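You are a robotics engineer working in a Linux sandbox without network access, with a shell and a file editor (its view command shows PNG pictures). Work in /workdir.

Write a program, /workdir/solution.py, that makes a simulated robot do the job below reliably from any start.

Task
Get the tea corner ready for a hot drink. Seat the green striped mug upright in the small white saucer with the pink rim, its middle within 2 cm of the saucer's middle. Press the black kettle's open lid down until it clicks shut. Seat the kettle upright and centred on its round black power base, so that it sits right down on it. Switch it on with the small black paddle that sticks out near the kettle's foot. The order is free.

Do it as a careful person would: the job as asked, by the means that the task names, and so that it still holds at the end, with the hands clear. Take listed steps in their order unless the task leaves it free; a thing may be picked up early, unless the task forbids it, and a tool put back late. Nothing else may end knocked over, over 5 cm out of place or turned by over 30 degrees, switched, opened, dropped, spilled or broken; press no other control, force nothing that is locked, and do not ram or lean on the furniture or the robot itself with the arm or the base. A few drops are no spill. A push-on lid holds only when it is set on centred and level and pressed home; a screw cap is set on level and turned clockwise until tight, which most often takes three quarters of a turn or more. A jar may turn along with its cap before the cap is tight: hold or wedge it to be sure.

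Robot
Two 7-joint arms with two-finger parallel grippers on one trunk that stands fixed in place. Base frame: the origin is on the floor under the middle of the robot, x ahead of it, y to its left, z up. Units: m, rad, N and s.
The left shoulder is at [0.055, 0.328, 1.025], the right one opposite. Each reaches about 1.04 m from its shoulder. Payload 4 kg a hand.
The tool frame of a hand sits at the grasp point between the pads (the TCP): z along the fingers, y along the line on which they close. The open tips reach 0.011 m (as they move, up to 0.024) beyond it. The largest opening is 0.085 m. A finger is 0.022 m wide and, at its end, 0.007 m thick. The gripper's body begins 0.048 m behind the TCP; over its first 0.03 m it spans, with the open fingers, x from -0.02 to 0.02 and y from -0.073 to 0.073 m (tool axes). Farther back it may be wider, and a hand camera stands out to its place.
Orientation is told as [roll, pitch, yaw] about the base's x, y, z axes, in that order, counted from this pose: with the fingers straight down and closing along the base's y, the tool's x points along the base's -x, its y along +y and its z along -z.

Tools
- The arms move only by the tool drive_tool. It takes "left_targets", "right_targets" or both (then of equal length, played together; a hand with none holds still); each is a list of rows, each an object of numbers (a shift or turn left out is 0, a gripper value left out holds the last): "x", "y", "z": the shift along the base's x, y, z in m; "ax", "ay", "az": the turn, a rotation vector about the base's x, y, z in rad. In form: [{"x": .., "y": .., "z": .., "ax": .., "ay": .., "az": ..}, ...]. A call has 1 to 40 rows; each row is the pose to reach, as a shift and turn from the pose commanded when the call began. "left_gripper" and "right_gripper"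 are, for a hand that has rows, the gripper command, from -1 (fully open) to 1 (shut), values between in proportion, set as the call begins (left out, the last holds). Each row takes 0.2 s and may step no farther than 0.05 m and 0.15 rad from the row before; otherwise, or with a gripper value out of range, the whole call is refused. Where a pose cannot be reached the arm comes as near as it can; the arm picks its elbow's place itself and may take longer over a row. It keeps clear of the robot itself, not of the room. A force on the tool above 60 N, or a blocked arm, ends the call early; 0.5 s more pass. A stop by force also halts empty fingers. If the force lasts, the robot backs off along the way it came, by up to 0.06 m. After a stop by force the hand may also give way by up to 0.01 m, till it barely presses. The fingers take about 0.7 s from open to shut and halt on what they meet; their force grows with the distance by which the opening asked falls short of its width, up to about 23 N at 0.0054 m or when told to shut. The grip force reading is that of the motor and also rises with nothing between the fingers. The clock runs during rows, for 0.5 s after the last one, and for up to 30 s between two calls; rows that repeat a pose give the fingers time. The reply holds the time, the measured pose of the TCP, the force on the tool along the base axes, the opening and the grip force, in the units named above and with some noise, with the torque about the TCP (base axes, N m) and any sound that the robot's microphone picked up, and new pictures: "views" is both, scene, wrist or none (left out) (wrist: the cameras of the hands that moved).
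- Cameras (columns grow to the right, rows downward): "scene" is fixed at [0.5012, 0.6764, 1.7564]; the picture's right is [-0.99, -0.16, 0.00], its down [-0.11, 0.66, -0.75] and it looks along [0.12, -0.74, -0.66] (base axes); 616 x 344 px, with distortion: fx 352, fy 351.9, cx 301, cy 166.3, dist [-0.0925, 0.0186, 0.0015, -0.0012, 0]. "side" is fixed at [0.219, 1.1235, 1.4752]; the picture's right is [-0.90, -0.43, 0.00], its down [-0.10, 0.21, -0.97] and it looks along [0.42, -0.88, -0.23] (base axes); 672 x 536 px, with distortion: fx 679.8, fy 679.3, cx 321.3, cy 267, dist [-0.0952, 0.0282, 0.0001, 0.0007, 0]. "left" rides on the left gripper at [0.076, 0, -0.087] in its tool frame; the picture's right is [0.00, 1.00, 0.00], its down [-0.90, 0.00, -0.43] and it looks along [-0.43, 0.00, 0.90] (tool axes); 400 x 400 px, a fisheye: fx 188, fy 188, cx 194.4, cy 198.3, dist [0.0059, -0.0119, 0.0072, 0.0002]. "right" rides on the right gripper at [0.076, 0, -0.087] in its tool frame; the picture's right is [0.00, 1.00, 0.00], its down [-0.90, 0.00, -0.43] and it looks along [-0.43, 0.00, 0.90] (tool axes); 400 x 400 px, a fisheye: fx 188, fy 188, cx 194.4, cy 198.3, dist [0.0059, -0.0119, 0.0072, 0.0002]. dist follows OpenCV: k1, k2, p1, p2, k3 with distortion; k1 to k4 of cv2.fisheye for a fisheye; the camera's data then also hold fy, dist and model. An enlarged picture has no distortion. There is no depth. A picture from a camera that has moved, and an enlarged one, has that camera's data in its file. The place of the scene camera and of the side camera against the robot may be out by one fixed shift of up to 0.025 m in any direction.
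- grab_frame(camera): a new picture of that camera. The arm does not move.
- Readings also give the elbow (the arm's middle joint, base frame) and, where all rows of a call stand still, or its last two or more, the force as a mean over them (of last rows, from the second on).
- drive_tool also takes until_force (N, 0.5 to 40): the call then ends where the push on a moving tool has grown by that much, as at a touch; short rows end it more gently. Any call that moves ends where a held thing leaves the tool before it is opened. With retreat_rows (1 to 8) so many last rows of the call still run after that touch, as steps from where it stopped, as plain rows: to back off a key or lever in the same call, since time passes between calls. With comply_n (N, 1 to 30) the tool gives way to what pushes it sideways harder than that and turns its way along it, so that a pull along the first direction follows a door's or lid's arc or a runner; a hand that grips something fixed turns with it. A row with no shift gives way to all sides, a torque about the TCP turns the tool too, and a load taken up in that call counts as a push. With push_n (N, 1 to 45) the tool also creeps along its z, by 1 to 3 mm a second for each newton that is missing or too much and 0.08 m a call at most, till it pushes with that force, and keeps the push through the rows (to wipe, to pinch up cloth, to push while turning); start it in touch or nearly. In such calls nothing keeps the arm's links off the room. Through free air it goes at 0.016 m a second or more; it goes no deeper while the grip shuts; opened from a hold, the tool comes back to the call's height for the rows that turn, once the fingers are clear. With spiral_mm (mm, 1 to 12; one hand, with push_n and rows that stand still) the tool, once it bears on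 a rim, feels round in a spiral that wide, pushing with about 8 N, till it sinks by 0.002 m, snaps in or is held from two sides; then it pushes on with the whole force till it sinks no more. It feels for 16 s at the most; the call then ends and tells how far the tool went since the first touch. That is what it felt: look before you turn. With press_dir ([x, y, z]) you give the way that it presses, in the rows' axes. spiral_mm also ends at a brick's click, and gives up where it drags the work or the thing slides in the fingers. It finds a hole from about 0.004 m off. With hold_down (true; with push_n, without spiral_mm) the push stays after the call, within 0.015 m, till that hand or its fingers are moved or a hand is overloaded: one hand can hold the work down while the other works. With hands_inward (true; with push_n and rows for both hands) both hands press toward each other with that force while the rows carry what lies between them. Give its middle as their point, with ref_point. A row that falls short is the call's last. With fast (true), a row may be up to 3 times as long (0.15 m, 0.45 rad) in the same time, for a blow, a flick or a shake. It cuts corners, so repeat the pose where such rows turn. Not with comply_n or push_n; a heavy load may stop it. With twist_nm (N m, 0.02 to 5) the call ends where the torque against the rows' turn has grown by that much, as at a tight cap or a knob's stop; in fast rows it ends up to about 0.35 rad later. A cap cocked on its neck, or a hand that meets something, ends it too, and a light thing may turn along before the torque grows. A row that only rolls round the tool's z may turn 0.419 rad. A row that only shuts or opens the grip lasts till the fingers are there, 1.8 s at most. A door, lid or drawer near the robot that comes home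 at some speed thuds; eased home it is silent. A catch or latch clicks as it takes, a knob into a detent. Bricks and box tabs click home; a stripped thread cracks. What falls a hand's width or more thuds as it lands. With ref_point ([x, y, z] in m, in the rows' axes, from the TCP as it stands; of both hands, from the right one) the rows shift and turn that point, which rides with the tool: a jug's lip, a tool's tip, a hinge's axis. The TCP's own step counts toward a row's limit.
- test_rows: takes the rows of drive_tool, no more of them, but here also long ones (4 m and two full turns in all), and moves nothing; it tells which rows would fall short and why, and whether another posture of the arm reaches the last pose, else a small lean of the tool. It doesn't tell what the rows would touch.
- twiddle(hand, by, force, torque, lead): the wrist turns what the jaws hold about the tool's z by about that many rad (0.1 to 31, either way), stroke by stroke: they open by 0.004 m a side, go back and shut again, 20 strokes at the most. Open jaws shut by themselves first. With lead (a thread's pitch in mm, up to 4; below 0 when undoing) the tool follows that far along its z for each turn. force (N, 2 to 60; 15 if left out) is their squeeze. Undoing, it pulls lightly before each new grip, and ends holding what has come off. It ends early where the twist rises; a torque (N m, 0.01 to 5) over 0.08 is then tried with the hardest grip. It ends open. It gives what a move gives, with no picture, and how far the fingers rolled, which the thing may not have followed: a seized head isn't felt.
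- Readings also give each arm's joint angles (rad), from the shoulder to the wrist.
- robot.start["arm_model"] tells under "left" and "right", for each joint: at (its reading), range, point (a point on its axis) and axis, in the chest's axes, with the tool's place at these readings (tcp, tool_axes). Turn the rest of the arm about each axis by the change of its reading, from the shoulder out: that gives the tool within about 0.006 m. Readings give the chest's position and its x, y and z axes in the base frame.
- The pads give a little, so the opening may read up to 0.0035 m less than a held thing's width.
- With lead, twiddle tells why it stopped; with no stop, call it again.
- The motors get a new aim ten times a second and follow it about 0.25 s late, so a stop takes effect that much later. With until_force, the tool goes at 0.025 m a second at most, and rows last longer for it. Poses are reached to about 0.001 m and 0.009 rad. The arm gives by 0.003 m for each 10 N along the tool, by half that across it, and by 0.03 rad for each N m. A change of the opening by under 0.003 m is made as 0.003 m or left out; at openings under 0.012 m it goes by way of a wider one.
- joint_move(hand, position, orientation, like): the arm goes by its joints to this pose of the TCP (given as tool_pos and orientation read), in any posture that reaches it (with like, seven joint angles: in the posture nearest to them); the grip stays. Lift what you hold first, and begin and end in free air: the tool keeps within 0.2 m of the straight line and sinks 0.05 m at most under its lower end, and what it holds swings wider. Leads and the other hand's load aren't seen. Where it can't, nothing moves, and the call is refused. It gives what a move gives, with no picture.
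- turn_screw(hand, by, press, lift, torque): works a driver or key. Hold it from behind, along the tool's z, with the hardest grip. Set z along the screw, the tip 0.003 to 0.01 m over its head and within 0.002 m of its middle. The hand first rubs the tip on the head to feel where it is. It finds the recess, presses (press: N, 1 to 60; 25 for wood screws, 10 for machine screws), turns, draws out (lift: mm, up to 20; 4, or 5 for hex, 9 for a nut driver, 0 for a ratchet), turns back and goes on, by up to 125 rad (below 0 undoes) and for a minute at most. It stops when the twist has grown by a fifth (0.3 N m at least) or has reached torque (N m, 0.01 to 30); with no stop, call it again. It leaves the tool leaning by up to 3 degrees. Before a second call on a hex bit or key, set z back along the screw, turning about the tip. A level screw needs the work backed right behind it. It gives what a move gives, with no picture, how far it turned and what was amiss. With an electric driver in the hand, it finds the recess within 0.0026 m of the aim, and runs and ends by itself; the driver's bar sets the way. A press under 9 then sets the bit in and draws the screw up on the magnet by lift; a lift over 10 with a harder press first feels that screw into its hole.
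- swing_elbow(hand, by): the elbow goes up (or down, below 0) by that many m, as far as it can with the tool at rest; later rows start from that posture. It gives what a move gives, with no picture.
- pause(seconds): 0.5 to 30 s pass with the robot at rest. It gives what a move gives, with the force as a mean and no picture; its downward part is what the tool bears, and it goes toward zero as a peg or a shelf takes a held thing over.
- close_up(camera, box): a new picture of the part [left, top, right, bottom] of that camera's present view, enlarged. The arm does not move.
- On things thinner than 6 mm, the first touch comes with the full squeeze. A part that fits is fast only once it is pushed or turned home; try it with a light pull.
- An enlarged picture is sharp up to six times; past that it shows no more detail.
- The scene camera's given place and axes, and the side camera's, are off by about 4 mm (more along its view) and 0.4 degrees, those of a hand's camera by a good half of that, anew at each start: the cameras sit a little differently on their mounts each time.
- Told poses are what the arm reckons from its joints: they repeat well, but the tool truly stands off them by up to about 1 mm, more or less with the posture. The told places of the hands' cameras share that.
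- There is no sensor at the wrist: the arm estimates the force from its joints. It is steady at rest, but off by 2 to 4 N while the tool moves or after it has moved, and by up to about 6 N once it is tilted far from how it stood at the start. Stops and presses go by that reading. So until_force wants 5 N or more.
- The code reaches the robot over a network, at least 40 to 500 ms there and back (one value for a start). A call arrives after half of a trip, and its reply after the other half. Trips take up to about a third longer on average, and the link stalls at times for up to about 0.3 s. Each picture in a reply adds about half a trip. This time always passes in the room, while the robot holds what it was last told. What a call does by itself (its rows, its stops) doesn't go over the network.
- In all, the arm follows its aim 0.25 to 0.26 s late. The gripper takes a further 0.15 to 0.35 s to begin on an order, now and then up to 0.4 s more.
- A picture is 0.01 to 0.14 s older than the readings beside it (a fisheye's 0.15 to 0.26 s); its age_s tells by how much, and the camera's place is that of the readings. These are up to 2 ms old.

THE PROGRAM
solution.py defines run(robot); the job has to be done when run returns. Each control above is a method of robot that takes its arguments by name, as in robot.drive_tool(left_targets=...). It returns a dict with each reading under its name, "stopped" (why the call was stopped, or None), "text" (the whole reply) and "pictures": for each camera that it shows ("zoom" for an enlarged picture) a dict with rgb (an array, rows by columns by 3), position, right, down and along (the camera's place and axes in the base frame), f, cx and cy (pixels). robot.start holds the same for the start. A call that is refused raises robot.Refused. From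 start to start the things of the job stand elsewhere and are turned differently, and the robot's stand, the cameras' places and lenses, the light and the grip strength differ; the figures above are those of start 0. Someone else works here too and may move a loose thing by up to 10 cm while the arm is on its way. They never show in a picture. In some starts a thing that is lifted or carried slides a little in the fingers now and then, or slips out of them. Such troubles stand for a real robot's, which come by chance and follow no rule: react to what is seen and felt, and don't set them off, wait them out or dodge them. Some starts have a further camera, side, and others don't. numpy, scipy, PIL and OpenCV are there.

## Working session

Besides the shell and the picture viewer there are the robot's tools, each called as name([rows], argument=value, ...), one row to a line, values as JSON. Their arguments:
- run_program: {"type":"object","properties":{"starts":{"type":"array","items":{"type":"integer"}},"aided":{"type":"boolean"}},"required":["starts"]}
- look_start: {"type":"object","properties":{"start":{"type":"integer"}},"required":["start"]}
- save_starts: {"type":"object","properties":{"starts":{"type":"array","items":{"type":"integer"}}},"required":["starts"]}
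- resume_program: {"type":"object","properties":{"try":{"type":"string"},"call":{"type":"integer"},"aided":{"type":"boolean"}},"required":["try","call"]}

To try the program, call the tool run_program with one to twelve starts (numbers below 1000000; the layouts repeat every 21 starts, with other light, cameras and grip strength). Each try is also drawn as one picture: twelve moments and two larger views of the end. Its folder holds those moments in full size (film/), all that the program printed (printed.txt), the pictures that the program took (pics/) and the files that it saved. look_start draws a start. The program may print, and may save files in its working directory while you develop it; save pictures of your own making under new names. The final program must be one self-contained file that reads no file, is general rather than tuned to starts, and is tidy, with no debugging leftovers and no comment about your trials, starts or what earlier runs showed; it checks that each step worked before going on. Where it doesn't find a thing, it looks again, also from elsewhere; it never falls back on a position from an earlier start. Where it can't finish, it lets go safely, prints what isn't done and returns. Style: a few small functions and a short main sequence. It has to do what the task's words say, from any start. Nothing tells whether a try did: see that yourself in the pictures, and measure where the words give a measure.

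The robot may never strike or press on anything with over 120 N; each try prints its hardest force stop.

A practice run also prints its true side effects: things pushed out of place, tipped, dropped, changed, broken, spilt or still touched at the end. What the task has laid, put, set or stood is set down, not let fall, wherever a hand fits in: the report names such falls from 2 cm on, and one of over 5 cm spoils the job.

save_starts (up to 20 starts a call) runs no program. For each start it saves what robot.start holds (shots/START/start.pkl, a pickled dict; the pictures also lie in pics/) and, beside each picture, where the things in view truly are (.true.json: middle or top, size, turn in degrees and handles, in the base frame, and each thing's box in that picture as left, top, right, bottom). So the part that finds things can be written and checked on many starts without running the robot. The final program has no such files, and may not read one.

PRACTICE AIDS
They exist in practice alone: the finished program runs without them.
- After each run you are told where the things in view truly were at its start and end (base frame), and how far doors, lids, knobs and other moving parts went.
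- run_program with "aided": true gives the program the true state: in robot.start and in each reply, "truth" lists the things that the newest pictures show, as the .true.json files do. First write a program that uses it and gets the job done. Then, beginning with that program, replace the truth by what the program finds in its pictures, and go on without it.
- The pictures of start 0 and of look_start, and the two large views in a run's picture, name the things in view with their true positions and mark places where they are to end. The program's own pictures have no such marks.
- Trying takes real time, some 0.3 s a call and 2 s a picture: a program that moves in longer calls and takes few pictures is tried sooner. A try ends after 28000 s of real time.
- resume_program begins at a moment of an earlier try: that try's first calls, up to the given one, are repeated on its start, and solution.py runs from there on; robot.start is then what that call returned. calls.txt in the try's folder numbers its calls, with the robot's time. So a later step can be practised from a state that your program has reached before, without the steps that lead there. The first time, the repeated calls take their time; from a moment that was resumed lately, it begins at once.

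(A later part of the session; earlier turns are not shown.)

run_program(starts=[5,9,13,15,16,2], aided=true)

```text
start 5: the program ran to its end; ended at 123 s after 84 calls; force stops 0; side effects: none; picture: runs/007_start5/film.png
truly, at the start (base frame, m): green mug middle [0.684, 0.24, 0.993], turned 180.0 degrees; rose saucer middle [0.808, -0.042, 0.955], turned 62.0 degrees; kettle lid middle [0.563, -0.038, 1.209], turned to 81.9 degrees (shut 0.0, open 82.0); kettle middle [0.574, -0.018, 1.047], turned -120.0 degrees; kettle base top [0.643, -0.28, 0.962], turned -111.0 degrees; kettle switch middle [0.481, 0.007, 0.967], turned to -0.0 degrees (shut 0.0, open 14.0); kettle base middle [0.643, -0.28, 0.956], turned -41.0 degrees
truly, at the end (base frame, m): green mug middle [0.79, -0.042, 1.0], turned 179.0 degrees; rose saucer middle [0.809, -0.042, 0.955], turned 62.0 degrees; kettle lid middle [0.645, -0.279, 1.17], turned to -0.0 degrees (shut 0.0, open 82.0); kettle middle [0.625, -0.296, 1.063], turned -138.0 degrees; kettle switch middle [0.546, -0.244, 0.974], turned to 14.0 degrees (shut 0.0, open 14.0); kettle base middle [0.643, -0.28, 0.956], turned -41.0 degrees
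truly, parts that move: kettle lid turns from 0 (shut) to 82 (open) degrees: 81.9 at the start, -0 to 81.9 on the way, -0 at the end; kettle switch turns from 0 (shut) to 14 (open) degrees: -0 at the start, -0 to 14 on the way, 14 at the end; pull-out table slides from 0 (shut) to 340 (open) mm: 0 at the start, 0 to 0 on the way, 0 at the end; egg cup drawer slides from 0 (shut) to 350 (open) mm: 0 at the start, 0 to 0 on the way, 0 at the end; odds drawer slides from 0 (shut) to 350 (open) mm: 0 at the start, 0 to 0 on the way, 0 at the end; tea box lid turns from 0 (shut) to 92 (open) degrees: -0 at the start, -0 to -0 on the way, -0 at the end

start 9: the program ran to its end; ended at 131 s after 84 calls; force stops 0; side effects: none; picture: runs/007_start9/film.png
truly, at the start (base frame, m): green mug middle [0.66, 0.31, 0.993], turned 180.0 degrees; rose saucer middle [0.788, 0.113, 0.955], turned 114.0 degrees; kettle lid middle [0.705, -0.12, 1.209], turned to 81.9 degrees (shut 0.0, open 82.0); kettle middle [0.723, -0.105, 1.047], turned -141.0 degrees; kettle base top [0.775, -0.478, 0.962], turned -4.0 degrees; kettle switch middle [0.645, -0.048, 0.967], turned to -0.0 degrees (shut 0.0, open 14.0)
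truly, at the end (base frame, m): green mug middle [0.77, 0.113, 1.0], turned 180.0 degrees; rose saucer middle [0.788, 0.113, 0.955], turned 113.0 degrees; kettle lid middle [0.774, -0.479, 1.17], turned to -0.0 degrees (shut 0.0, open 82.0); kettle middle [0.758, -0.499, 1.063], turned -130.0 degrees; kettle base top [0.775, -0.478, 0.962], turned -4.0 degrees; kettle switch middle [0.671, -0.458, 0.974], turned to 14.0 degrees (shut 0.0, open 14.0)
truly, parts that move: kettle lid turns from 0 (shut) to 82 (open) degrees: 81.9 at the start, -0 to 81.9 on the way, -0 at the end; kettle switch turns from 0 (shut) to 14 (open) degrees: -0 at the start, -0 to 14 on the way, 14 at the end; pull-out table slides from 0 (shut) to 340 (open) mm: 0 at the start, 0 to 0 on the way, 0 at the end; odds drawer slides from 0 (shut) to 350 (open) mm: 0 at the start, 0 to 0 on the way, 0 at the end; egg cup drawer slides from 0 (shut) to 350 (open) mm: 0 at the start, 0 to 0 on the way, 0 at the end; tea box lid turns from 0 (shut) to 92 (open) degrees: -0 at the start, -0 to -0 on the way, -0 at the end; bread bin lid turns from 0 (shut) to 78 (open) degrees: -0 at the start, -0 to -0 on the way, -0 at the end; cutlery drawer slides from 0 (shut) to 350 (open) mm: 0 at the start, 0 to 0 on the way, 0 at the end

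start 13: the program ran to its end; ended at 141 s after 84 calls; force stops 0; side effects: none; picture: runs/007_start13/film.png
truly, at the start (base frame, m): green mug middle [0.604, 0.279, 0.993], turned 180.0 degrees; rose saucer middle [0.789, -0.009, 0.955], turned 170.0 degrees; kettle lid middle [0.569, 0.009, 1.209], turned to 81.9 degrees (shut 0.0, open 82.0); kettle middle [0.571, -0.013, 1.047], turned 94.0 degrees; kettle base top [0.664, -0.364, 0.962], turned -144.0 degrees; kettle switch middle [0.662, 0.018, 0.967], turned to -0.0 degrees (shut 0.0, open 14.0); kettle base middle [0.664, -0.364, 0.956], turned -74.0 degrees
truly, at the end (base frame, m): green mug middle [0.771, -0.009, 1.0], turned 179.0 degrees; rose saucer middle [0.789, -0.009, 0.955], turned 170.0 degrees; kettle lid middle [0.663, -0.369, 1.17], turned to -0.0 degrees (shut 0.0, open 82.0); kettle middle [0.638, -0.364, 1.063], turned 171.0 degrees; kettle base top [0.664, -0.364, 0.962], turned -144.0 degrees; kettle switch middle [0.629, -0.269, 0.974], turned to 14.0 degrees (shut 0.0, open 14.0); kettle base middle [0.664, -0.364, 0.956], turned -74.0 degrees
truly, parts that move: kettle lid turns from 0 (shut) to 82 (open) degrees: 81.9 at the start, -0 to 81.9 on the way, -0 at the end; kettle switch turns from 0 (shut) to 14 (open) degrees: -0 at the start, -0 to 14 on the way, 14 at the end; pull-out table slides from 0 (shut) to 340 (open) mm: 0 at the start, 0 to 0 on the way, 0 at the end; odds drawer slides from 0 (shut) to 350 (open) mm: 0 at the start, 0 to 0 on the way, 0 at the end; egg cup drawer slides from 0 (shut) to 350 (open) mm: 0 at the start, 0 to 0 on the way, 0 at the end; tea box lid turns from 0 (shut) to 92 (open) degrees: -0 at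 the start, -0 to -0 on the way, -0 at the end; bread bin lid turns from 0 (shut) to 78 (open) degrees: -0 at the start, -0 to -0 on the way, -0 at the end; cutlery drawer slides from 0 (shut) to 350 (open) mm: 0 at the start, 0 to 0 on the way, 0 at the end

start 15: the program ran to its end; ended at 118 s after 84 calls; force stops 0; side effects: none; picture: runs/007_start15/film.png
truly, at the start (base frame, m): green mug middle [0.545, 0.483, 0.993], turned 180.0 degrees; rose saucer middle [0.767, 0.211, 0.955], turned 25.0 degrees; kettle lid middle [0.562, -0.049, 1.209], turned to 81.9 degrees (shut 0.0, open 82.0); kettle middle [0.56, -0.071, 1.047], turned 83.0 degrees; kettle base top [0.641, -0.334, 0.962], turned -118.0 degrees; kettle switch middle [0.655, -0.059, 0.967], turned to -0.0 degrees (shut 0.0, open 14.0); kettle base middle [0.641, -0.334, 0.956], turned -48.0 degrees
truly, at the end (base frame, m): green mug middle [0.75, 0.211, 1.0], turned 180.0 degrees; rose saucer middle [0.768, 0.211, 0.955], turned 25.0 degrees; kettle lid middle [0.64, -0.339, 1.17], turned to -0.0 degrees (shut 0.0, open 82.0); kettle middle [0.615, -0.337, 1.063], turned 177.0 degrees; kettle base top [0.641, -0.334, 0.962], turned -118.0 degrees; kettle switch middle [0.595, -0.244, 0.974], turned to 14.0 degrees (shut 0.0, open 14.0); kettle base middle [0.641, -0.334, 0.956], turned -48.0 degrees
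truly, parts that move: kettle lid turns from 0 (shut) to 82 (open) degrees: 81.9 at the start, -0 to 81.9 on the way, -0 at the end; kettle switch turns from 0 (shut) to 14 (open) degrees: -0 at the start, -0 to 14 on the way, 14 at the end; pull-out table slides from 0 (shut) to 340 (open) mm: 0 at the start, 0 to 0 on the way, 0 at the end; odds drawer slides from 0 (shut) to 350 (open) mm: 0 at the start, 0 to 0 on the way, 0 at the end; egg cup drawer slides from 0 (shut) to 350 (open) mm: 0 at the start, 0 to 0 on the way, 0 at the end; tea box lid turns from 0 (shut) to 92 (open) degrees: -0 at the start, -0 to -0 on the way, -0 at the end; bread bin lid turns from 0 (shut) to 78 (open) degrees: -0 at the start, -0 to -0 on the way, -0 at the end; cutlery drawer slides from 0 (shut) to 350 (open) mm: 0 at the start, 0 to 0 on the way, 0 at the end

start 16: the program ran to its end; ended at 122 s after 84 calls; force stops 0; side effects: none; picture: runs/007_start16/film.png
truly, at the start (base frame, m): green mug middle [0.794, 0.398, 0.993], turned 180.0 degrees; rose saucer middle [0.857, 0.19, 0.955], turned 30.0 degrees; kettle lid middle [0.624, -0.019, 1.209], turned to 81.9 degrees (shut 0.0, open 82.0); kettle middle [0.641, -0.004, 1.047], turned -139.0 degrees; kettle base top [0.776, -0.26, 0.962], turned 12.0 degrees; kettle switch middle [0.562, 0.051, 0.967], turned to -0.0 degrees (shut 0.0, open 14.0); kettle base middle [0.776, -0.26, 0.956], turned 82.0 degrees
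truly, at the end (base frame, m): green mug middle [0.839, 0.19, 1.0], turned -180.0 degrees; rose saucer middle [0.857, 0.19, 0.955], turned 31.0 degrees; kettle lid middle [0.661, 0.012, 1.157], turned to 3.0 degrees (shut 0.0, open 82.0); kettle middle [0.641, -0.004, 1.047], turned -139.0 degrees; kettle base top [0.776, -0.26, 0.962], turned 12.0 degrees; kettle switch middle [0.562, 0.051, 0.967], turned to 0.0 degrees (shut 0.0, open 14.0)
truly, parts that move: kettle lid turns from 0 (shut) to 82 (open) degrees: 81.9 at the start, 1.9 to 81.9 on the way, 3 at the end; kettle switch turns from 0 (shut) to 14 (open) degrees: -0 at the start, -0 to 14 on the way, 0 at the end; pull-out table slides from 0 (shut) to 340 (open) mm: 0 at the start, 0 to 0 on the way, 0 at the end; kettle wall switch turns from 0 (shut) to 18 (open) degrees: 18 at the start, 18 to 18 on the way, 18 at the end; left microwave wall switch turns from 0 (shut) to 18 (open) degrees: 18 at the start, 18 to 18 on the way, 18 at the end; left microwave door turns from 0 (shut) to 100 (open) degrees: 0 at the start, 0 to 0 on the way, 0 at the end; odds drawer slides from 0 (shut) to 350 (open) mm: 0 at the start, 0 to 0 on the way, 0 at the end; bread bin lid turns from 0 (shut) to 78 (open) degrees: -0 at the start, -0 to -0 on the way, -0 at the end

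start 2: the program ran to its end; ended at 128 s after 84 calls; force stops 0; side effects: none; picture: runs/007_start2/film.png
truly, at the start (base frame, m): green mug middle [0.641, 0.311, 0.993], turned 180.0 degrees; rose saucer middle [0.853, 0.232, 0.955], turned -128.0 degrees; kettle lid middle [0.747, -0.023, 1.209], turned to 81.9 degrees (shut 0.0, open 82.0); kettle middle [0.769, -0.021, 1.047], turned -175.0 degrees; kettle base top [0.814, -0.31, 0.962], turned -11.0 degrees; kettle switch middle [0.736, 0.07, 0.967], turned to -0.0 degrees (shut 0.0, open 14.0)
truly, at the end (base frame, m): green mug middle [0.835, 0.232, 1.0], turned 179.0 degrees; rose saucer middle [0.854, 0.232, 0.955], turned -129.0 degrees; kettle lid middle [0.811, -0.309, 1.173], turned to 3.0 degrees (shut 0.0, open 82.0); kettle middle [0.788, -0.301, 1.063], turned 161.0 degrees; kettle switch middle [0.795, -0.206, 0.974], turned to 14.0 degrees (shut 0.0, open 14.0)
truly, parts that move: kettle lid turns from 0 (shut) to 82 (open) degrees: 81.9 at the start, 2.2 to 81.9 on the way, 3 at the end; kettle switch turns from 0 (shut) to 14 (open) degrees: -0 at the start, -0 to 14 on the way, 14 at the end; pull-out table slides from 0 (shut) to 340 (open) mm: 0 at the start, 0 to 0 on the way, 0 at the end; tea box lid turns from 0 (shut) to 92 (open) degrees: -0 at the start, -0 to -0 on the way, -0 at the end; egg cup drawer slides from 0 (shut) to 350 (open) mm: 0 at the start, 0 to 0 on the way, 0 at the end; odds drawer slides from 0 (shut) to 350 (open) mm: 0 at the start, 0 to 0 on the way, 0 at the end; bread bin lid turns from 0 (shut) to 78 (open) degrees: -0 at the start, -0 to -0 on the way, -0 at the end
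```

```bash
cd /workdir && cut -c1-260 runs/007_start16/log.txt | head -50; echo; grep -E "press|lid" runs/007_start*/log.txt | cut -c1-280
```

```text
l flip 3.6 [0.3736 0.3355 1.1291] F [-0.7  0.3  0.3] gap 0.085 q [-2.1 -0.  -2.   1.6 -0.   1.6  0.1] E [0.06 0.3  1.45] miss 0.0003 
l survey 5.6 [0.3193 0.2604 1.2207] F [-0.6  0.   1.5] gap 0.085 q [-2.2  0.7 -3.   2.   0.6  1.2 -0.6] E [-0.1   0.53  1.36] miss 0.0011 
r flip 9.0 [ 0.3744 -0.3358  1.1292] F [ 1.3 -0.6  0. ] gap 0.085 q [ 0.7 -0.   0.7  1.6  0.   1.6  0. ] E [ 0.06 -0.34  1.45] miss 0.0005 
r survey 10.9 [ 0.3192 -0.2596  1.2198] F [ 3.   0.5 -0.8] gap 0.085 q [ 0.7 -0.7  0.   2.   0.4  1.1 -0.5] E [-0.13 -0.5   1.36] miss 0.0009 
r lidpre 13.6 [ 0.5351 -0.0959  1.2754] F [ 2.8  0.3 -1.3] gap 0.0 q [ 0.9 -0.   0.5  1.4 -0.1  1.   0.1] E [ 0.06 -0.34  1.45] miss 0.0012 
r lid0 14.8 [ 0.577  -0.0586  1.2567] F [5.3 0.3 0.6] gap 0.0 q [ 0.9  0.1  0.5  1.4 -0.2  0.9  0.2] E [ 0.1  -0.29  1.44] miss 0.0011 
r lid1 20.1 [0.6577 0.0137 1.2214] F [ 4.4 -1.3 -0.7] gap 0.0 q [ 0.8  0.4  0.5  1.1 -0.3  0.9  0.2] E [ 0.18 -0.21  1.41] miss 0.0013 
r press 23.1 [0.6587 0.0133 1.2076] F [ 4.9 -1.1 13.8] gap 0.0 q [ 0.8  0.4  0.5  1.2 -0.4  0.8  0.2] E [ 0.17 -0.22  1.41] miss 0.0151 
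r up 25.8 [ 0.5346 -0.0967  1.2598] F [3.7 2.2 0.9] gap 0.0 q [ 0.9 -0.   0.5  1.5 -0.1  0.9  0.1] E [ 0.07 -0.33  1.45] miss 0.0147 
   K lid [0.6629 0.015  0.9445] yaw -139.0 lean(u,v) [0. 0.] lid 3.0 sw 0.0 off [-0.1131  0.275  -0.0175]
side -1
r wpre 30.8 [ 0.5131 -0.008   1.2315] F [ 2.7 -2.1 -1.7] gap 0.085 q [ 1.3  0.6  0.2  1.2  1.2  1.6 -2.4] E [ 0.13 -0.11  1.38] miss 0.1425 ['right hand out of reach, approached as far as the arm can: row 14 (row 14: the arm would meet the other arm; short by 
   K wpre [0.6629 0.015  0.9445] yaw -139.0 lean(u,v) [0. 0.] lid 3.0 sw 0.0 off [-0.1131  0.275  -0.0175]
r in 31.8 [ 0.5143 -0.0089  1.2262] F [ 1.8 -1.2 -0.7] gap 0.085 q [ 1.3  0.6  0.2  1.3  1.2  1.6 -2.4] E [ 0.13 -0.11  1.38] miss 0.1759 ['right hand out of reach, approached as far as the arm can: row 1 (row 1: the arm would meet the other arm; short by 0.00
r grip 34.8 [ 0.5142 -0.0088  1.2258] F [ 1.9 -1.4 -0.8] gap 0.0 q [ 1.3  0.6  0.2  1.3  1.2  1.6 -2.4] E [ 0.13 -0.11  1.38]  
   K shut [0.6629 0.015  0.9445] yaw -139.0 lean(u,v) [0. 0.] lid 3.0 sw 0.0 off [-0.1131  0.275  -0.0175]
r lift 37.3 [ 0.5141 -0.009   1.2665] F [ 2.  -0.3 -1.8] gap 0.0 q [ 1.3  0.6  0.2  1.2  1.2  1.7 -2.3] E [ 0.13 -0.12  1.38] miss 0.0007 
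   K lift [0.6629 0.015  0.9445] yaw -139.0 lean(u,v) [0. 0.] lid 3.0 sw 0.0 off [-0.1131  0.275  -0.0175]
r carry 41.5 [ 0.6334 -0.3076  1.3053] F [ 5.4 -1.8  0.2] gap 0.0 q [ 0.8  0.1  0.4  1.7  1.4  0.9 -2.2] E [ 0.09 -0.31  1.44] miss 0.0011 
l obs 44.6 [0.6494 0.011  1.1814] F [ 0.6 -0.5  0. ] gap 0.085 q [-0.5  1.  -1.6  1.4  0.6  0.6  0.4] E [0.35 0.52 1.27] miss 0.0011 
   K hover [0.6629 0.015  0.9445] yaw -139.0 lean(u,v) [0. 0.] lid 3.0 sw 0.0 off [-0.1131  0.275  -0.0175]
r carry2 54.2 [ 0.7973 -0.5823  1.3354] F [ 4.7 -0.6  0. ] gap 0.0 q [-0.6  0.4 -0.4  1.2  0.4  0.2 -0.8] E [ 0.2  -0.43  1.41] miss 0.0011 
   K hover2 [0.6629 0.015  0.9445] yaw -139.0 lean(u,v) [0. 0.] lid 3.0 sw 0.0 off [-0.1131  0.275  -0.0175]
r carry3 59.3 [ 0.8942 -0.6997  1.3477] F [ 5.1 -0.8 -1.2] gap 0.0 q [-0.5  1.  -0.7  0.1  0.3  0.8 -0.2] E [ 0.36 -0.51  1.26] miss 0.1691 ['right hand out of reach, approached as far as the arm can: row 20 (row 20: joint 4 at its end (1 is at the shoulder); 
r down 62.6 [ 0.8941 -0.7002  1.3222] F [ 5.  -1.4 -1.6] gap 0.0 q [-0.6  0.9 -0.7  0.4  0.3  0.6 -0.3] E [ 0.32 -0.53  1.28] miss 0.0007 
   K down [0.6629 0.015  0.9445] yaw -139.0 lean(u,v) [0. 0.] lid 3.0 sw 0.0 off [-0.1131  0.275  -0.0175]
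r grip 65.5 [ 0.894  -0.7     1.3226] F [ 5.1 -1.2 -1.6] gap 0.0846 q [-0.6  0.9 -0.7  0.4  0.3  0.6 -0.3] E [ 0.32 -0.53  1.28]  
   K open [0.6629 0.015  0.9445] yaw -139.0 lean(u,v) [0. 0.] lid 3.0 sw 0.0 off [-0.1131  0.275  -0.0175]
r out 68.1 [ 0.799  -0.6796  1.3454] F [ 3.3 -0.5 -1.5] gap 0.0846 q [-0.9  0.6 -0.8  0.9  0.2  0.4 -0.4] E [ 0.21 -0.53  1.36] miss 0.0004 
   K seated [0.6629 0.015  0.9445] yaw -139.0 lean(u,v) [0. 0.] lid 3.0 sw 0.0 off [-0.1131  0.275  -0.0175]
l rest 71.3 [0.3207 0.2599 1.2199] F [ 1.  -0.7  1.8] gap 0.085 q [-2.2  0.7 -3.   2.   0.5  1.2 -0.6] E [-0.1   0.53  1.36] miss 0.0007 
r spre 77.8 [0.4961 0.0197 1.0925] F [ 2.3 -0.4  0. ] gap 0.0 q [ 0.   0.3 -1.   1.7  0.9  0.7 -1. ] E [ 0.19 -0.34  1.43] miss 0.0010 
r sA 80.0 [0.555  0.0468 1.0154] F [ 4.6 -1.1  0. ] gap 0.0 q [ 0.2  0.5 -0.8  1.7  1.1  0.7 -1.2] E [ 0.27 -0.3   1.39] miss 0.0008 
r spress 84.7 [0.5546 0.0466 0.9859] F [2.1 1.3 2.8] gap 0.0 q [ 0.2  0.5 -0.8  1.8  1.3  0.6 -1.3] E [ 0.27 -0.29  1.39] miss 0.0100 ['heard: click', "stopped in row 20 (right hand): the force on the tool changed by as much as was asked; the commanded pose no
   K sdown [0.6629 0.015  0.9445] yaw -139.0 lean(u,v) [0. 0.] lid 3.0 sw 14.0 off [-0.1131  0.275  -0.0175]
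r sA 85.8 [0.5542 0.0468 1.0155] F [ 4.4  0.8 -1.2] gap 0.0 q [ 0.2  0.5 -0.8  1.7  1.1  0.7 -1.2] E [ 0.26 -0.3   1.39] miss 0.0006 ['heard: click']
r sB 87.3 [0.4971 0.0196 1.0926] F [ 3.7 -0.2 -0.4] gap 0.0 q [ 0.   0.3 -1.   1.7  0.9  0.8 -1. ] E [ 0.19 -0.34  1.43] miss 0.0008 
   K spost [0.6629 0.015  0.9445] yaw -139.0 lean(u,v) [0. 0.] lid 3.0 sw 0.0 off [-0.1131  0.275  -0.0175]
r rest 91.2 [ 0.3194 -0.2603  1.2197] F [ 2.9  0.  -1. ] gap 0.0 q [-0.1 -0.7 -0.1  2.  -0.3  1.1  0.3] E [-0.2  -0.3   1.36] miss 0.0007 
l mpre 95.9 [0.7438 0.3922 1.0986] F [0.1 0.5 2.3] gap 0.085 q [-0.6  0.6 -0.8  1.3  0.7  0.8 -0.5] E [0.25 0.46 1.38] miss 0.0011 
l min 101.1 [0.8146 0.3981 1.0134] F [-0.7 -0.3  1.7] gap 0.085 q [-0.4  0.8 -0.7  1.2  0.8  0.7 -0.5] E [0.32 0.46 1.33] miss 0.0002 
l grip 104.0 [0.8143 0.3984 1.0136] F [ 0.1 -0.7  2. ] gap 0.0768 q [-0.4  0.8 -0.7  1.2  0.8  0.7 -0.5] E [0.32 0.46 1.33]  
l mlift 105.4 [0.8144 0.3981 1.048 ] F [ 0.5 -0.2 -1.1] gap 0.0768 q [-0.4  0.8 -0.7  1.1  0.8  0.8 -0.5] E [0.32 0.46 1.33] miss 0.0007 
{'name': 'green mug', 'centre': [0.795, 0.398, 1.027], 'size': [0.117, 0.076, 0.095], 'yaw': -180.0, 'tilt': 0, 'foot_top_z': [0.979, 1.075], 'handles': [[0.747, 0.397, 1.037]]}
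l mnear 107.8 [0.8347 0.2982 1.0483] F [-1.9 -0.2 -1.4] gap 0.0768 q [-0.2  0.8 -0.7  1.   0.9  0.8 -0.6] E [0.35 0.4  1.32] miss 0.0004 
l mover 109.9 [0.8598 0.1905 1.049 ] F [-0.7 -0.7 -0.7] gap 0.0768 q [ 0.1  0.9 -0.6  0.8  0.9  1.  -0.7] E [0.38 0.32 1.29] miss 0.0005 
l mdown 113.3 [0.8598 0.1903 1.0209] F [-0.2  0.9  2. ] gap 0.0768 q [ 0.   0.9 -0.6  0.9  0.9  0.9 -0.8] E [0.39 0.32 1.29] miss 0.0169 ["stopped in row 13 (left hand): the force on the tool changed by as much as was asked; the commanded pose now lies on the 
{'name': 'green mug', 'centre': [0.84, 0.19, 1.0], 'size': [0.117, 0.076, 0.095], 'yaw': -180.0, 'tilt': 0, 'foot_top_z': [0.952, 1.048], 'handles': [[0.792, 0.19, 1.01]]}
l grip 116.0 [0.8598 0.1902 1.0209] F [0.5 0.7 2.2] gap 0.085 q [ 0.   0.9 -0.6  0.9  0.9  0.9 -0.8] E [0.39 0.32 1.29]  
l mout 117.9 [0.7899 0.1838 1.1046] F [-0.6 -0.8  0.3] gap 0.085 q [ 0.   0.7 -0.6  1.   0.8  1.  -0.8] E [0.33 0.33 1.35] miss 0.0008 

runs/007_start13/log.txt:r lidpre 17.1 [0.5283 0.0742 1.2772] F [-0.2 -2.1  0.5] gap 0.0 q [ 1.1  0.8 -0.3  0.1  1.2  2.  -1.1] E [ 0.22 -0.06  1.31] miss 0.0628 ['right hand out of reach, approached as far as the arm can: row 14 (row 14: joint 4 at its end (1 is at the shoulder)
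runs/007_start13/log.txt:r lid0 19.2 [0.5335 0.072  1.272 ] F [-0.7 -1.4  0.5] gap 0.0 q [ 1.1  0.9 -0.3  0.   1.2  2.  -1.1] E [ 0.22 -0.05  1.3 ] miss 0.0294 ['right hand out of reach, approached as far as the arm can: row 1 (row 1: joint 4 at its end (1 is at the shoulder); sh
runs/007_start13/log.txt:r lid1 25.5 [ 0.5658 -0.0424  1.223 ] F [-1.4 -1.   1.3] gap 0.0 q [ 0.7  0.5 -0.4  0.9  1.   1.7 -1.5] E [ 0.22 -0.2   1.39] miss 0.0010 
runs/007_start13/log.txt:r press 28.7 [ 0.5654 -0.0429  1.2059] F [ 1.4 -1.4 19.5] gap 0.0 q [ 0.7  0.5 -0.4  1.   1.   1.6 -1.5] E [ 0.22 -0.2   1.39] miss 0.0135 ['heard: click']
runs/007_start13/log.txt:   K lid [ 0.573  -0.0419  0.9445] yaw 94.0 lean(u,v) [0. 0.] lid -0.0 sw 0.0 off [-0.091   0.3221 -0.0175]
runs/007_start13/log.txt:   K wpre [ 0.573  -0.0419  0.9445] yaw 94.0 lean(u,v) [0. 0.] lid -0.0 sw 0.0 off [-0.091   0.3221 -0.0175]
runs/007_start13/log.txt:   K shut [ 0.5725 -0.0596  0.9593] yaw 89.7 lean(u,v) [-10.8  -2. ] lid -0.0 sw -0.0 off [-0.0915  0.3044 -0.0027]
runs/007_start13/log.txt:   K lift [ 0.5726 -0.063   1.0079] yaw 89.5 lean(u,v) [-12.9  -2.2] lid -0.0 sw -0.0 off [-0.0914  0.301   0.0459]
runs/007_start13/log.txt:   K hover [ 0.6895 -0.3594  1.0092] yaw 161.5 lean(u,v) [-11.1  -4.5] lid -0.0 sw -0.0 off [0.0255 0.0046 0.0472]
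runs/007_start13/log.txt:   K hover2 [ 0.667  -0.3562  0.9734] yaw 161.8 lean(u,v) [ 0.1 -1.5] lid -0.0 sw 0.0 off [0.003  0.0078 0.0114]
runs/007_start13/log.txt:   K down [ 0.6653 -0.3609  0.9617] yaw 160.3 lean(u,v) [-0.8 -0.8] lid -0.0 sw 0.0 off [ 0.0013  0.0031 -0.0003]
runs/007_start13/log.txt:   K open [ 0.6695 -0.3674  0.9642] yaw 166.8 lean(u,v) [2.5 1.1] lid -0.0 sw 0.0 off [ 0.0055 -0.0034  0.0022]
runs/007_start13/log.txt:   K seated [ 0.6666 -0.3685  0.9605] yaw 171.0 lean(u,v) [0. 0.] lid -0.0 sw 0.0 off [ 0.0026 -0.0045 -0.0015]
runs/007_start13/log.txt:r spress 96.9 [ 0.6212 -0.2642  1.0016] F [-0.1 -1.1  1.5] gap 0.0 q [-2.  -1.2 -1.2  1.8 -1.4  1.1  0.4] E [0.22 0.03 1.17] miss 0.0097 ['heard: click', "stopped in row 21 (right hand): the force on the tool changed by as much as was asked; the commanded
runs/007_start13/log.txt:   K sdown [ 0.6666 -0.3685  0.9605] yaw 171.0 lean(u,v) [0. 0.] lid -0.0 sw 14.0 off [ 0.0026 -0.0045 -0.0015]
runs/007_start13/log.txt:   K spost [ 0.6666 -0.3685  0.9605] yaw 171.0 lean(u,v) [0. 0.] lid -0.0 sw 14.0 off [ 0.0026 -0.0045 -0.0015]
runs/007_start15/log.txt:r lidpre 15.4 [0.5427 0.0248 1.2768] F [1.1 0.3 1.6] gap 0.0 q [ 1.   0.9 -0.2  0.   1.1  2.  -1.1] E [ 0.24 -0.06  1.3 ] miss 0.0561 ['right hand out of reach, approached as far as the arm can: row 13 (row 13: joint 4, 6 at its end (1 is at the shoulder)
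runs/007_start15/log.txt:r lid0 17.3 [0.5524 0.0152 1.2653] F [1.  0.  1.5] gap 0.0 q [ 1.   0.9 -0.2  0.   1.1  2.1 -1.1] E [ 0.25 -0.06  1.29] miss 0.0144 ['right hand out of reach, approached as far as the arm can: row 2 (row 2: joint 4, 6 at its end (1 is at the shoulder); sh
runs/007_start15/log.txt:r lid1 23.0 [ 0.5488 -0.0984  1.2227] F [2.2 1.3 1.1] gap 0.0 q [ 0.7  0.5 -0.2  1.   0.9  1.7 -1.5] E [ 0.2  -0.21  1.4 ] miss 0.0005 
runs/007_start15/log.txt:r press 26.0 [ 0.5483 -0.0995  1.2055] F [ 1.8  0.4 20.2] gap 0.0 q [ 0.7  0.5 -0.3  1.1  0.9  1.7 -1.6] E [ 0.21 -0.21  1.4 ] miss 0.0131 ['heard: click']
runs/007_start15/log.txt:   K lid [ 0.556  -0.0997  0.9445] yaw 82.0 lean(u,v) [0. 0.] lid -0.0 sw 0.0 off [-0.085   0.2343 -0.0175]
runs/007_start15/log.txt:   K wpre [ 0.556  -0.0997  0.9445] yaw 82.0 lean(u,v) [0. 0.] lid -0.0 sw 0.0 off [-0.085   0.2343 -0.0175]
runs/007_start15/log.txt:   K shut [ 0.5528 -0.1011  0.9501] yaw 80.3 lean(u,v) [-4.3 -0.4] lid -0.0 sw 0.0 off [-0.0882  0.2329 -0.0119]
runs/007_start15/log.txt:   K lift [ 0.5537 -0.1127  0.9975] yaw 79.3 lean(u,v) [-8.6 -1.5] lid -0.0 sw -0.0 off [-0.0873  0.2213  0.0355]
runs/007_start15/log.txt:   K hover [ 0.671  -0.3355  1.0097] yaw 159.7 lean(u,v) [-13.9  -4.3] lid -0.0 sw -0.0 off [ 0.03   -0.0015  0.0477]
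runs/007_start15/log.txt:   K hover2 [ 0.6452 -0.3261  0.9748] yaw 162.5 lean(u,v) [-0.5 -1.5] lid -0.0 sw 0.0 off [0.0042 0.0079 0.0128]
runs/007_start15/log.txt:   K down [ 0.6413 -0.3319  0.9615] yaw 160.0 lean(u,v) [0. 0.] lid -0.0 sw 0.0 off [ 0.0003  0.0021 -0.0005]
runs/007_start15/log.txt:   K open [ 0.6467 -0.3358  0.9642] yaw 165.2 lean(u,v) [2.4 0.8] lid -0.0 sw 0.0 off [ 0.0057 -0.0018  0.0022]
runs/007_start15/log.txt:   K seated [ 0.644  -0.3385  0.9605] yaw 177.0 lean(u,v) [0. 0.] lid -0.0 sw 0.0 off [ 0.003  -0.0045 -0.0015]
runs/007_start15/log.txt:r spress 84.7 [ 0.5879 -0.2398  1.002 ] F [0.8 0.3 3.8] gap 0.0 q [-2.3 -0.3 -2.5  1.9  0.5  0.4 -1. ] E [ 0.14 -0.21  1.42] miss 0.0101 ['heard: click', "stopped in row 20 (right hand): the force on the tool changed by as much as was asked; the commanded
runs/007_start15/log.txt:   K sdown [ 0.644  -0.3385  0.9605] yaw 177.0 lean(u,v) [0. 0.] lid -0.0 sw 14.0 off [ 0.003  -0.0045 -0.0015]
runs/007_start15/log.txt:   K spost [ 0.644  -0.3385  0.9605] yaw 177.0 lean(u,v) [0. 0.] lid -0.0 sw 14.0 off [ 0.003  -0.0045 -0.0015]
runs/007_start16/log.txt:r lidpre 13.6 [ 0.5351 -0.0959  1.2754] F [ 2.8  0.3 -1.3] gap 0.0 q [ 0.9 -0.   0.5  1.4 -0.1  1.   0.1] E [ 0.06 -0.34  1.45] miss 0.0012 
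runs/007_start16/log.txt:r lid0 14.8 [ 0.577  -0.0586  1.2567] F [5.3 0.3 0.6] gap 0.0 q [ 0.9  0.1  0.5  1.4 -0.2  0.9  0.2] E [ 0.1  -0.29  1.44] miss 0.0011 
runs/007_start16/log.txt:r lid1 20.1 [0.6577 0.0137 1.2214] F [ 4.4 -1.3 -0.7] gap 0.0 q [ 0.8  0.4  0.5  1.1 -0.3  0.9  0.2] E [ 0.18 -0.21  1.41] miss 0.0013 
runs/007_start16/log.txt:r press 23.1 [0.6587 0.0133 1.2076] F [ 4.9 -1.1 13.8] gap 0.0 q [ 0.8  0.4  0.5  1.2 -0.4  0.8  0.2] E [ 0.17 -0.22  1.41] miss 0.0151 
runs/007_start16/log.txt:   K lid [0.6629 0.015  0.9445] yaw -139.0 lean(u,v) [0. 0.] lid 3.0 sw 0.0 off [-0.1131  0.275  -0.0175]
runs/007_start16/log.txt:   K wpre [0.6629 0.015  0.9445] yaw -139.0 lean(u,v) [0. 0.] lid 3.0 sw 0.0 off [-0.1131  0.275  -0.0175]
runs/007_start16/log.txt:   K shut [0.6629 0.015  0.9445] yaw -139.0 lean(u,v) [0. 0.] lid 3.0 sw 0.0 off [-0.1131  0.275  -0.0175]
runs/007_start16/log.txt:   K lift [0.6629 0.015  0.9445] yaw -139.0 lean(u,v) [0. 0.] lid 3.0 sw 0.0 off [-0.1131  0.275  -0.0175]
runs/007_start16/log.txt:   K hover [0.6629 0.015  0.9445] yaw -139.0 lean(u,v) [0. 0.] lid 3.0 sw 0.0 off [-0.1131  0.275  -0.0175]
runs/007_start16/log.txt:   K hover2 [0.6629 0.015  0.9445] yaw -139.0 lean(u,v) [0. 0.] lid 3.0 sw 0.0 off [-0.1131  0.275  -0.0175]
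runs/007_start16/log.txt:   K down [0.6629 0.015  0.9445] yaw -139.0 lean(u,v) [0. 0.] lid 3.0 sw 0.0 off [-0.1131  0.275  -0.0175]
runs/007_start16/log.txt:   K open [0.6629 0.015  0.9445] yaw -139.0 lean(u,v) [0. 0.] lid 3.0 sw 0.0 off [-0.1131  0.275  -0.0175]
runs/007_start16/log.txt:   K seated [0.6629 0.015  0.9445] yaw -139.0 lean(u,v) [0. 0.] lid 3.0 sw 0.0 off [-0.1131  0.275  -0.0175]
runs/007_start16/log.txt:r spress 84.7 [0.5546 0.0466 0.9859] F [2.1 1.3 2.8] gap 0.0 q [ 0.2  0.5 -0.8  1.8  1.3  0.6 -1.3] E [ 0.27 -0.29  1.39] miss 0.0100 ['heard: click', "stopped in row 20 (right hand): the force on the tool changed by as much as was asked; the commanded po
runs/007_start16/log.txt:   K sdown [0.6629 0.015  0.9445] yaw -139.0 lean(u,v) [0. 0.] lid 3.0 sw 14.0 off [-0.1131  0.275  -0.0175]
runs/007_start16/log.txt:   K spost [0.6629 0.015  0.9445] yaw -139.0 lean(u,v) [0. 0.] lid 3.0 sw 0.0 off [-0.1131  0.275  -0.0175]
runs/007_start2/log.txt:r lidpre 14.5 [ 0.6287 -0.0326  1.2728] F [-3.  -0.9  1.4] gap 0.0 q [ 0.7  0.3  0.3  1.1 -0.   1.  -0.1] E [ 0.16 -0.26  1.43] miss 0.0018 
runs/007_start2/log.txt:r lid0 16.1 [ 0.6858 -0.0313  1.2588] F [-4.1 -1.1  1. ] gap 0.0 q [ 0.6  0.4  0.3  1.  -0.1  1.   0. ] E [ 0.2  -0.24  1.41] miss 0.0021 
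runs/007_start2/log.txt:r lid1 21.6 [ 0.7936 -0.0218  1.2216] F [-2.7 -0.6  1.9] gap 0.0 q [ 0.4  0.7  0.2  0.5 -0.2  1.1  0.1] E [ 0.31 -0.21  1.34] miss 0.0009 
runs/007_start2/log.txt:r press 24.7 [ 0.7939 -0.0223  1.2076] F [-0.3  0.  14.1] gap 0.0 q [ 0.5  0.7  0.2  0.7 -0.2  1.   0.1] E [ 0.3  -0.22  1.35] miss 0.0152 
runs/007_start2/log.txt:   K lid [ 0.7979 -0.0185  0.9445] yaw -175.0 lean(u,v) [0. 0.] lid 3.0 sw 0.0 off [-0.0161  0.2915 -0.0175]
runs/007_start2/log.txt:   K wpre [ 0.7979 -0.0185  0.9445] yaw -175.0 lean(u,v) [0. 0.] lid 3.0 sw 0.0 off [-0.0161  0.2915 -0.0175]
runs/007_start2/log.txt:   K shut [ 0.7984 -0.0211  0.9495] yaw -177.8 lean(u,v) [-3.7  0.4] lid 3.0 sw 0.0 off [-0.0156  0.2889 -0.0125]
runs/007_start2/log.txt:   K lift [ 0.8044 -0.0149  0.9957] yaw -175.5 lean(u,v) [-5.5 -0.5] lid 3.0 sw 0.0 off [-0.0096  0.2951  0.0337]
runs/007_start2/log.txt:   K hover [ 0.816  -0.308   0.9858] yaw 160.7 lean(u,v) [-0.8 -0.5] lid 3.0 sw 0.0 off [0.002  0.002  0.0238]
runs/007_start2/log.txt:   K hover2 [ 0.8141 -0.3114  0.9735] yaw 159.0 lean(u,v) [0. 0.] lid 3.0 sw 0.0 off [ 0.0001 -0.0014  0.0115]
runs/007_start2/log.txt:   K down [ 0.8154 -0.3088  0.9621] yaw 161.1 lean(u,v) [-1.  -0.1] lid 3.0 sw 0.0 off [0.0014 0.0012 0.0001]
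runs/007_start2/log.txt:   K open [ 0.8154 -0.3104  0.9605] yaw 161.0 lean(u,v) [0. 0.] lid 3.0 sw 0.0 off [ 0.0014 -0.0004 -0.0015]
runs/007_start2/log.txt:   K seated [ 0.8154 -0.3104  0.9605] yaw 161.0 lean(u,v) [0. 0.] lid 3.0 sw 0.0 off [ 0.0014 -0.0004 -0.0015]
runs/007_start2/log.txt:r spress 88.0 [ 0.7887 -0.2004  1.0015] F [-2.  -0.3  4.3] gap 0.0 q [ 0.7  0.9  0.7  1.   0.   0.9 -0.9] E [ 0.32 -0.13  1.29] miss 0.0095 ['heard: click', "stopped in row 21 (right hand): the force on the tool changed by as much as was asked; the command
runs/007_start2/log.txt:   K sdown [ 0.8154 -0.3104  0.9605] yaw 161.0 lean(u,v) [0. 0.] lid 3.0 sw 14.0 off [ 0.0014 -0.0004 -0.0015]
runs/007_start2/log.txt:   K spost [ 0.8154 -0.3104  0.9605] yaw 161.0 lean(u,v) [0. 0.] lid 3.0 sw 14.0 off [ 0.0014 -0.0004 -0.0015]
runs/007_start5/log.txt:r lidpre 14.5 [ 0.5042 -0.1403  1.2756] F [0.3 0.5 0.1] gap 0.0 q [ 1.1 -0.2  0.7  1.5 -0.   1.   0.2] E [ 0.04 -0.39  1.44] miss 0.0013 
runs/007_start5/log.txt:r lid0 16.3 [ 0.5289 -0.088   1.2555] F [ 0.8 -0.7  0.3] gap 0.0 q [ 1.1 -0.   0.7  1.5 -0.1  0.9  0.2] E [ 0.06 -0.34  1.44] miss 0.0013 
runs/007_start5/log.txt:r lid1 21.9 [0.5832 0.0064 1.2224] F [-0.3  1.9  0.6] gap 0.0 q [ 1.1  0.2  0.7  1.4 -0.3  0.8  0.2] E [ 0.12 -0.24  1.43] miss 0.0004 
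runs/007_start5/log.txt:r press 25.0 [0.5828 0.0067 1.2049] F [ 1.3  4.9 11.6] gap 0.0 q [ 1.1  0.2  0.7  1.4 -0.3  0.7  0.2] E [ 0.11 -0.25  1.44] miss 0.0125 ['heard: click']
runs/007_start5/log.txt:   K lid [0.5885 0.0071 0.9445] yaw -120.0 lean(u,v) [0. 0.] lid -0.0 sw 0.0 off [-0.0545  0.2871 -0.0175]
runs/007_start5/log.txt:   K wpre [0.5885 0.0071 0.9445] yaw -120.0 lean(u,v) [0. 0.] lid -0.0 sw 0.0 off [-0.0545  0.2871 -0.0175]
runs/007_start5/log.txt:   K shut [0.598  0.0207 0.9595] yaw -117.1 lean(u,v) [-10.6   1.5] lid -0.0 sw -0.0 off [-0.045   0.3007 -0.0025]
runs/007_start5/log.txt:   K lift [0.6004 0.0243 1.007 ] yaw -117.0 lean(u,v) [-13.1   1.9] lid -0.0 sw -0.0 off [-0.0426  0.3043  0.045 ]
runs/007_start5/log.txt:   K hover [ 0.6542 -0.2756  0.9917] yaw -131.0 lean(u,v) [-4.2  1.6] lid -0.0 sw 0.0 off [0.0112 0.0044 0.0297]
runs/007_start5/log.txt:   K hover2 [ 0.6462 -0.2829  0.9748] yaw -131.0 lean(u,v) [-0.4  0.8] lid -0.0 sw 0.0 off [ 0.0032 -0.0029  0.0128]
runs/007_start5/log.txt:   K down [ 0.6463 -0.2814  0.9618] yaw -131.4 lean(u,v) [-0.8  0.4] lid -0.0 sw 0.0 off [ 0.0033 -0.0014 -0.0002]
runs/007_start5/log.txt:   K open [ 0.6474 -0.2762  0.9623] yaw -137.1 lean(u,v) [ 1.1 -0.5] lid -0.0 sw 0.0 off [0.0044 0.0038 0.0003]
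runs/007_start5/log.txt:   K seated [ 0.6462 -0.2762  0.9615] yaw -137.0 lean(u,v) [0. 0.] lid -0.0 sw 0.0 off [ 0.0032  0.0038 -0.0005]
runs/007_start5/log.txt:r spress 82.6 [ 0.5358 -0.2457  1.0018] F [-0.2  2.1  2. ] gap 0.0 q [ 2.2 -0.8  1.4  2.2  1.5  1.  -1.4] E [ 0.23 -0.56  1.33] miss 0.0088 ['heard: click', "stopped in row 20 (right hand): the force on the tool changed by as much as was asked; the command
runs/007_start5/log.txt:   K sdown [ 0.6466 -0.2766  0.9615] yaw -138.0 lean(u,v) [0. 0.] lid -0.0 sw 14.0 off [ 0.0036  0.0034 -0.0005]
runs/007_start5/log.txt:   K spost [ 0.6466 -0.2766  0.9605] yaw -138.0 lean(u,v) [0. 0.] lid -0.0 sw 14.0 off [ 0.0036  0.0034 -0.0015]
runs/007_start9/log.txt:r lidpre 15.6 [ 0.6142 -0.1933  1.2745] F [ 0.7 -2.4  4.6] gap 0.0 q [-2.1 -0.2 -1.9  1.3 -0.6  1.1  0.5] E [ 0.1  -0.23  1.43] miss 0.0009 
runs/007_start9/log.txt:r lid0 17.5 [ 0.6564 -0.1559  1.2569] F [-0.6 -2.6  3.3] gap 0.0 q [-2.2 -0.4 -2.   1.2 -0.7  1.1  0.5] E [ 0.14 -0.2   1.42] miss 0.0009 
runs/007_start9/log.txt:r lid1 23.1 [ 0.74   -0.0864  1.2221] F [ 1.2 -1.8  3.6] gap 0.0 q [-2.4 -0.6 -2.1  0.9 -0.8  1.1  0.4] E [ 0.23 -0.15  1.37] miss 0.0007 
runs/007_start9/log.txt:r press 26.2 [ 0.7413 -0.0871  1.2051] F [ 4.8 -0.5 15.6] gap 0.0 q [-2.4 -0.6 -2.1  1.  -0.9  1.   0.5] E [ 0.22 -0.15  1.37] miss 0.0127 ['heard: click']
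runs/007_start9/log.txt:   K lid [ 0.7455 -0.0867  0.9445] yaw -141.0 lean(u,v) [0. 0.] lid -0.0 sw 0.0 off [-0.0295  0.3913 -0.0175]
runs/007_start9/log.txt:   K wpre [ 0.7455 -0.0867  0.9445] yaw -141.0 lean(u,v) [0. 0.] lid -0.0 sw 0.0 off [-0.0295  0.3913 -0.0175]
runs/007_start9/log.txt:   K shut [ 0.7436 -0.0856  0.9479] yaw -139.7 lean(u,v) [-2.4 -0.6] lid -0.0 sw 0.0 off [-0.0314  0.3924 -0.0141]
runs/007_start9/log.txt:   K lift [ 0.7485 -0.0882  0.9903] yaw -141.4 lean(u,v) [-3.5  0.1] lid -0.0 sw 0.0 off [-0.0265  0.3898  0.0283]
runs/007_start9/log.txt:   K hover [ 0.7752 -0.4763  0.985 ] yaw -129.9 lean(u,v) [-0.9 -0.3] lid -0.0 sw 0.0 off [0.0002 0.0017 0.023 ]
runs/007_start9/log.txt:   K hover2 [ 0.7746 -0.4778  0.9755] yaw -130.0 lean(u,v) [0. 0.] lid -0.0 sw 0.0 off [-0.0004  0.0002  0.0135]
runs/007_start9/log.txt:   K down [ 0.7762 -0.4768  0.962 ] yaw -129.2 lean(u,v) [-1.   0.3] lid -0.0 sw 0.0 off [0.0012 0.0012 0.    ]
runs/007_start9/log.txt:   K open [ 0.7766 -0.4768  0.9605] yaw -130.0 lean(u,v) [0. 0.] lid -0.0 sw 0.0 off [ 0.0016  0.0012 -0.0015]
runs/007_start9/log.txt:   K seated [ 0.7766 -0.4768  0.9605] yaw -130.0 lean(u,v) [0. 0.] lid -0.0 sw 0.0 off [ 0.0016  0.0012 -0.0015]
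runs/007_start9/log.txt:r spress 91.0 [ 0.6629 -0.4568  1.0013] F [-1.5 -2.6  2.6] gap 0.0 q [-2.8 -0.5 -2.3  1.8 -1.1  0.5  1. ] E [ 0.25 -0.25  1.39] miss 0.0094 ['heard: click', "stopped in row 20 (right hand): the force on the tool changed by as much as was asked; the command
runs/007_start9/log.txt:   K sdown [ 0.7766 -0.4768  0.9605] yaw -130.0 lean(u,v) [0. 0.] lid -0.0 sw 14.0 off [ 0.0016  0.0012 -0.0015]
runs/007_start9/log.txt:   K spost [ 0.7766 -0.4768  0.9605] yaw -130.0 lean(u,v) [0. 0.] lid -0.0 sw 14.0 off [ 0.0016  0.0012 -0.0015]
```

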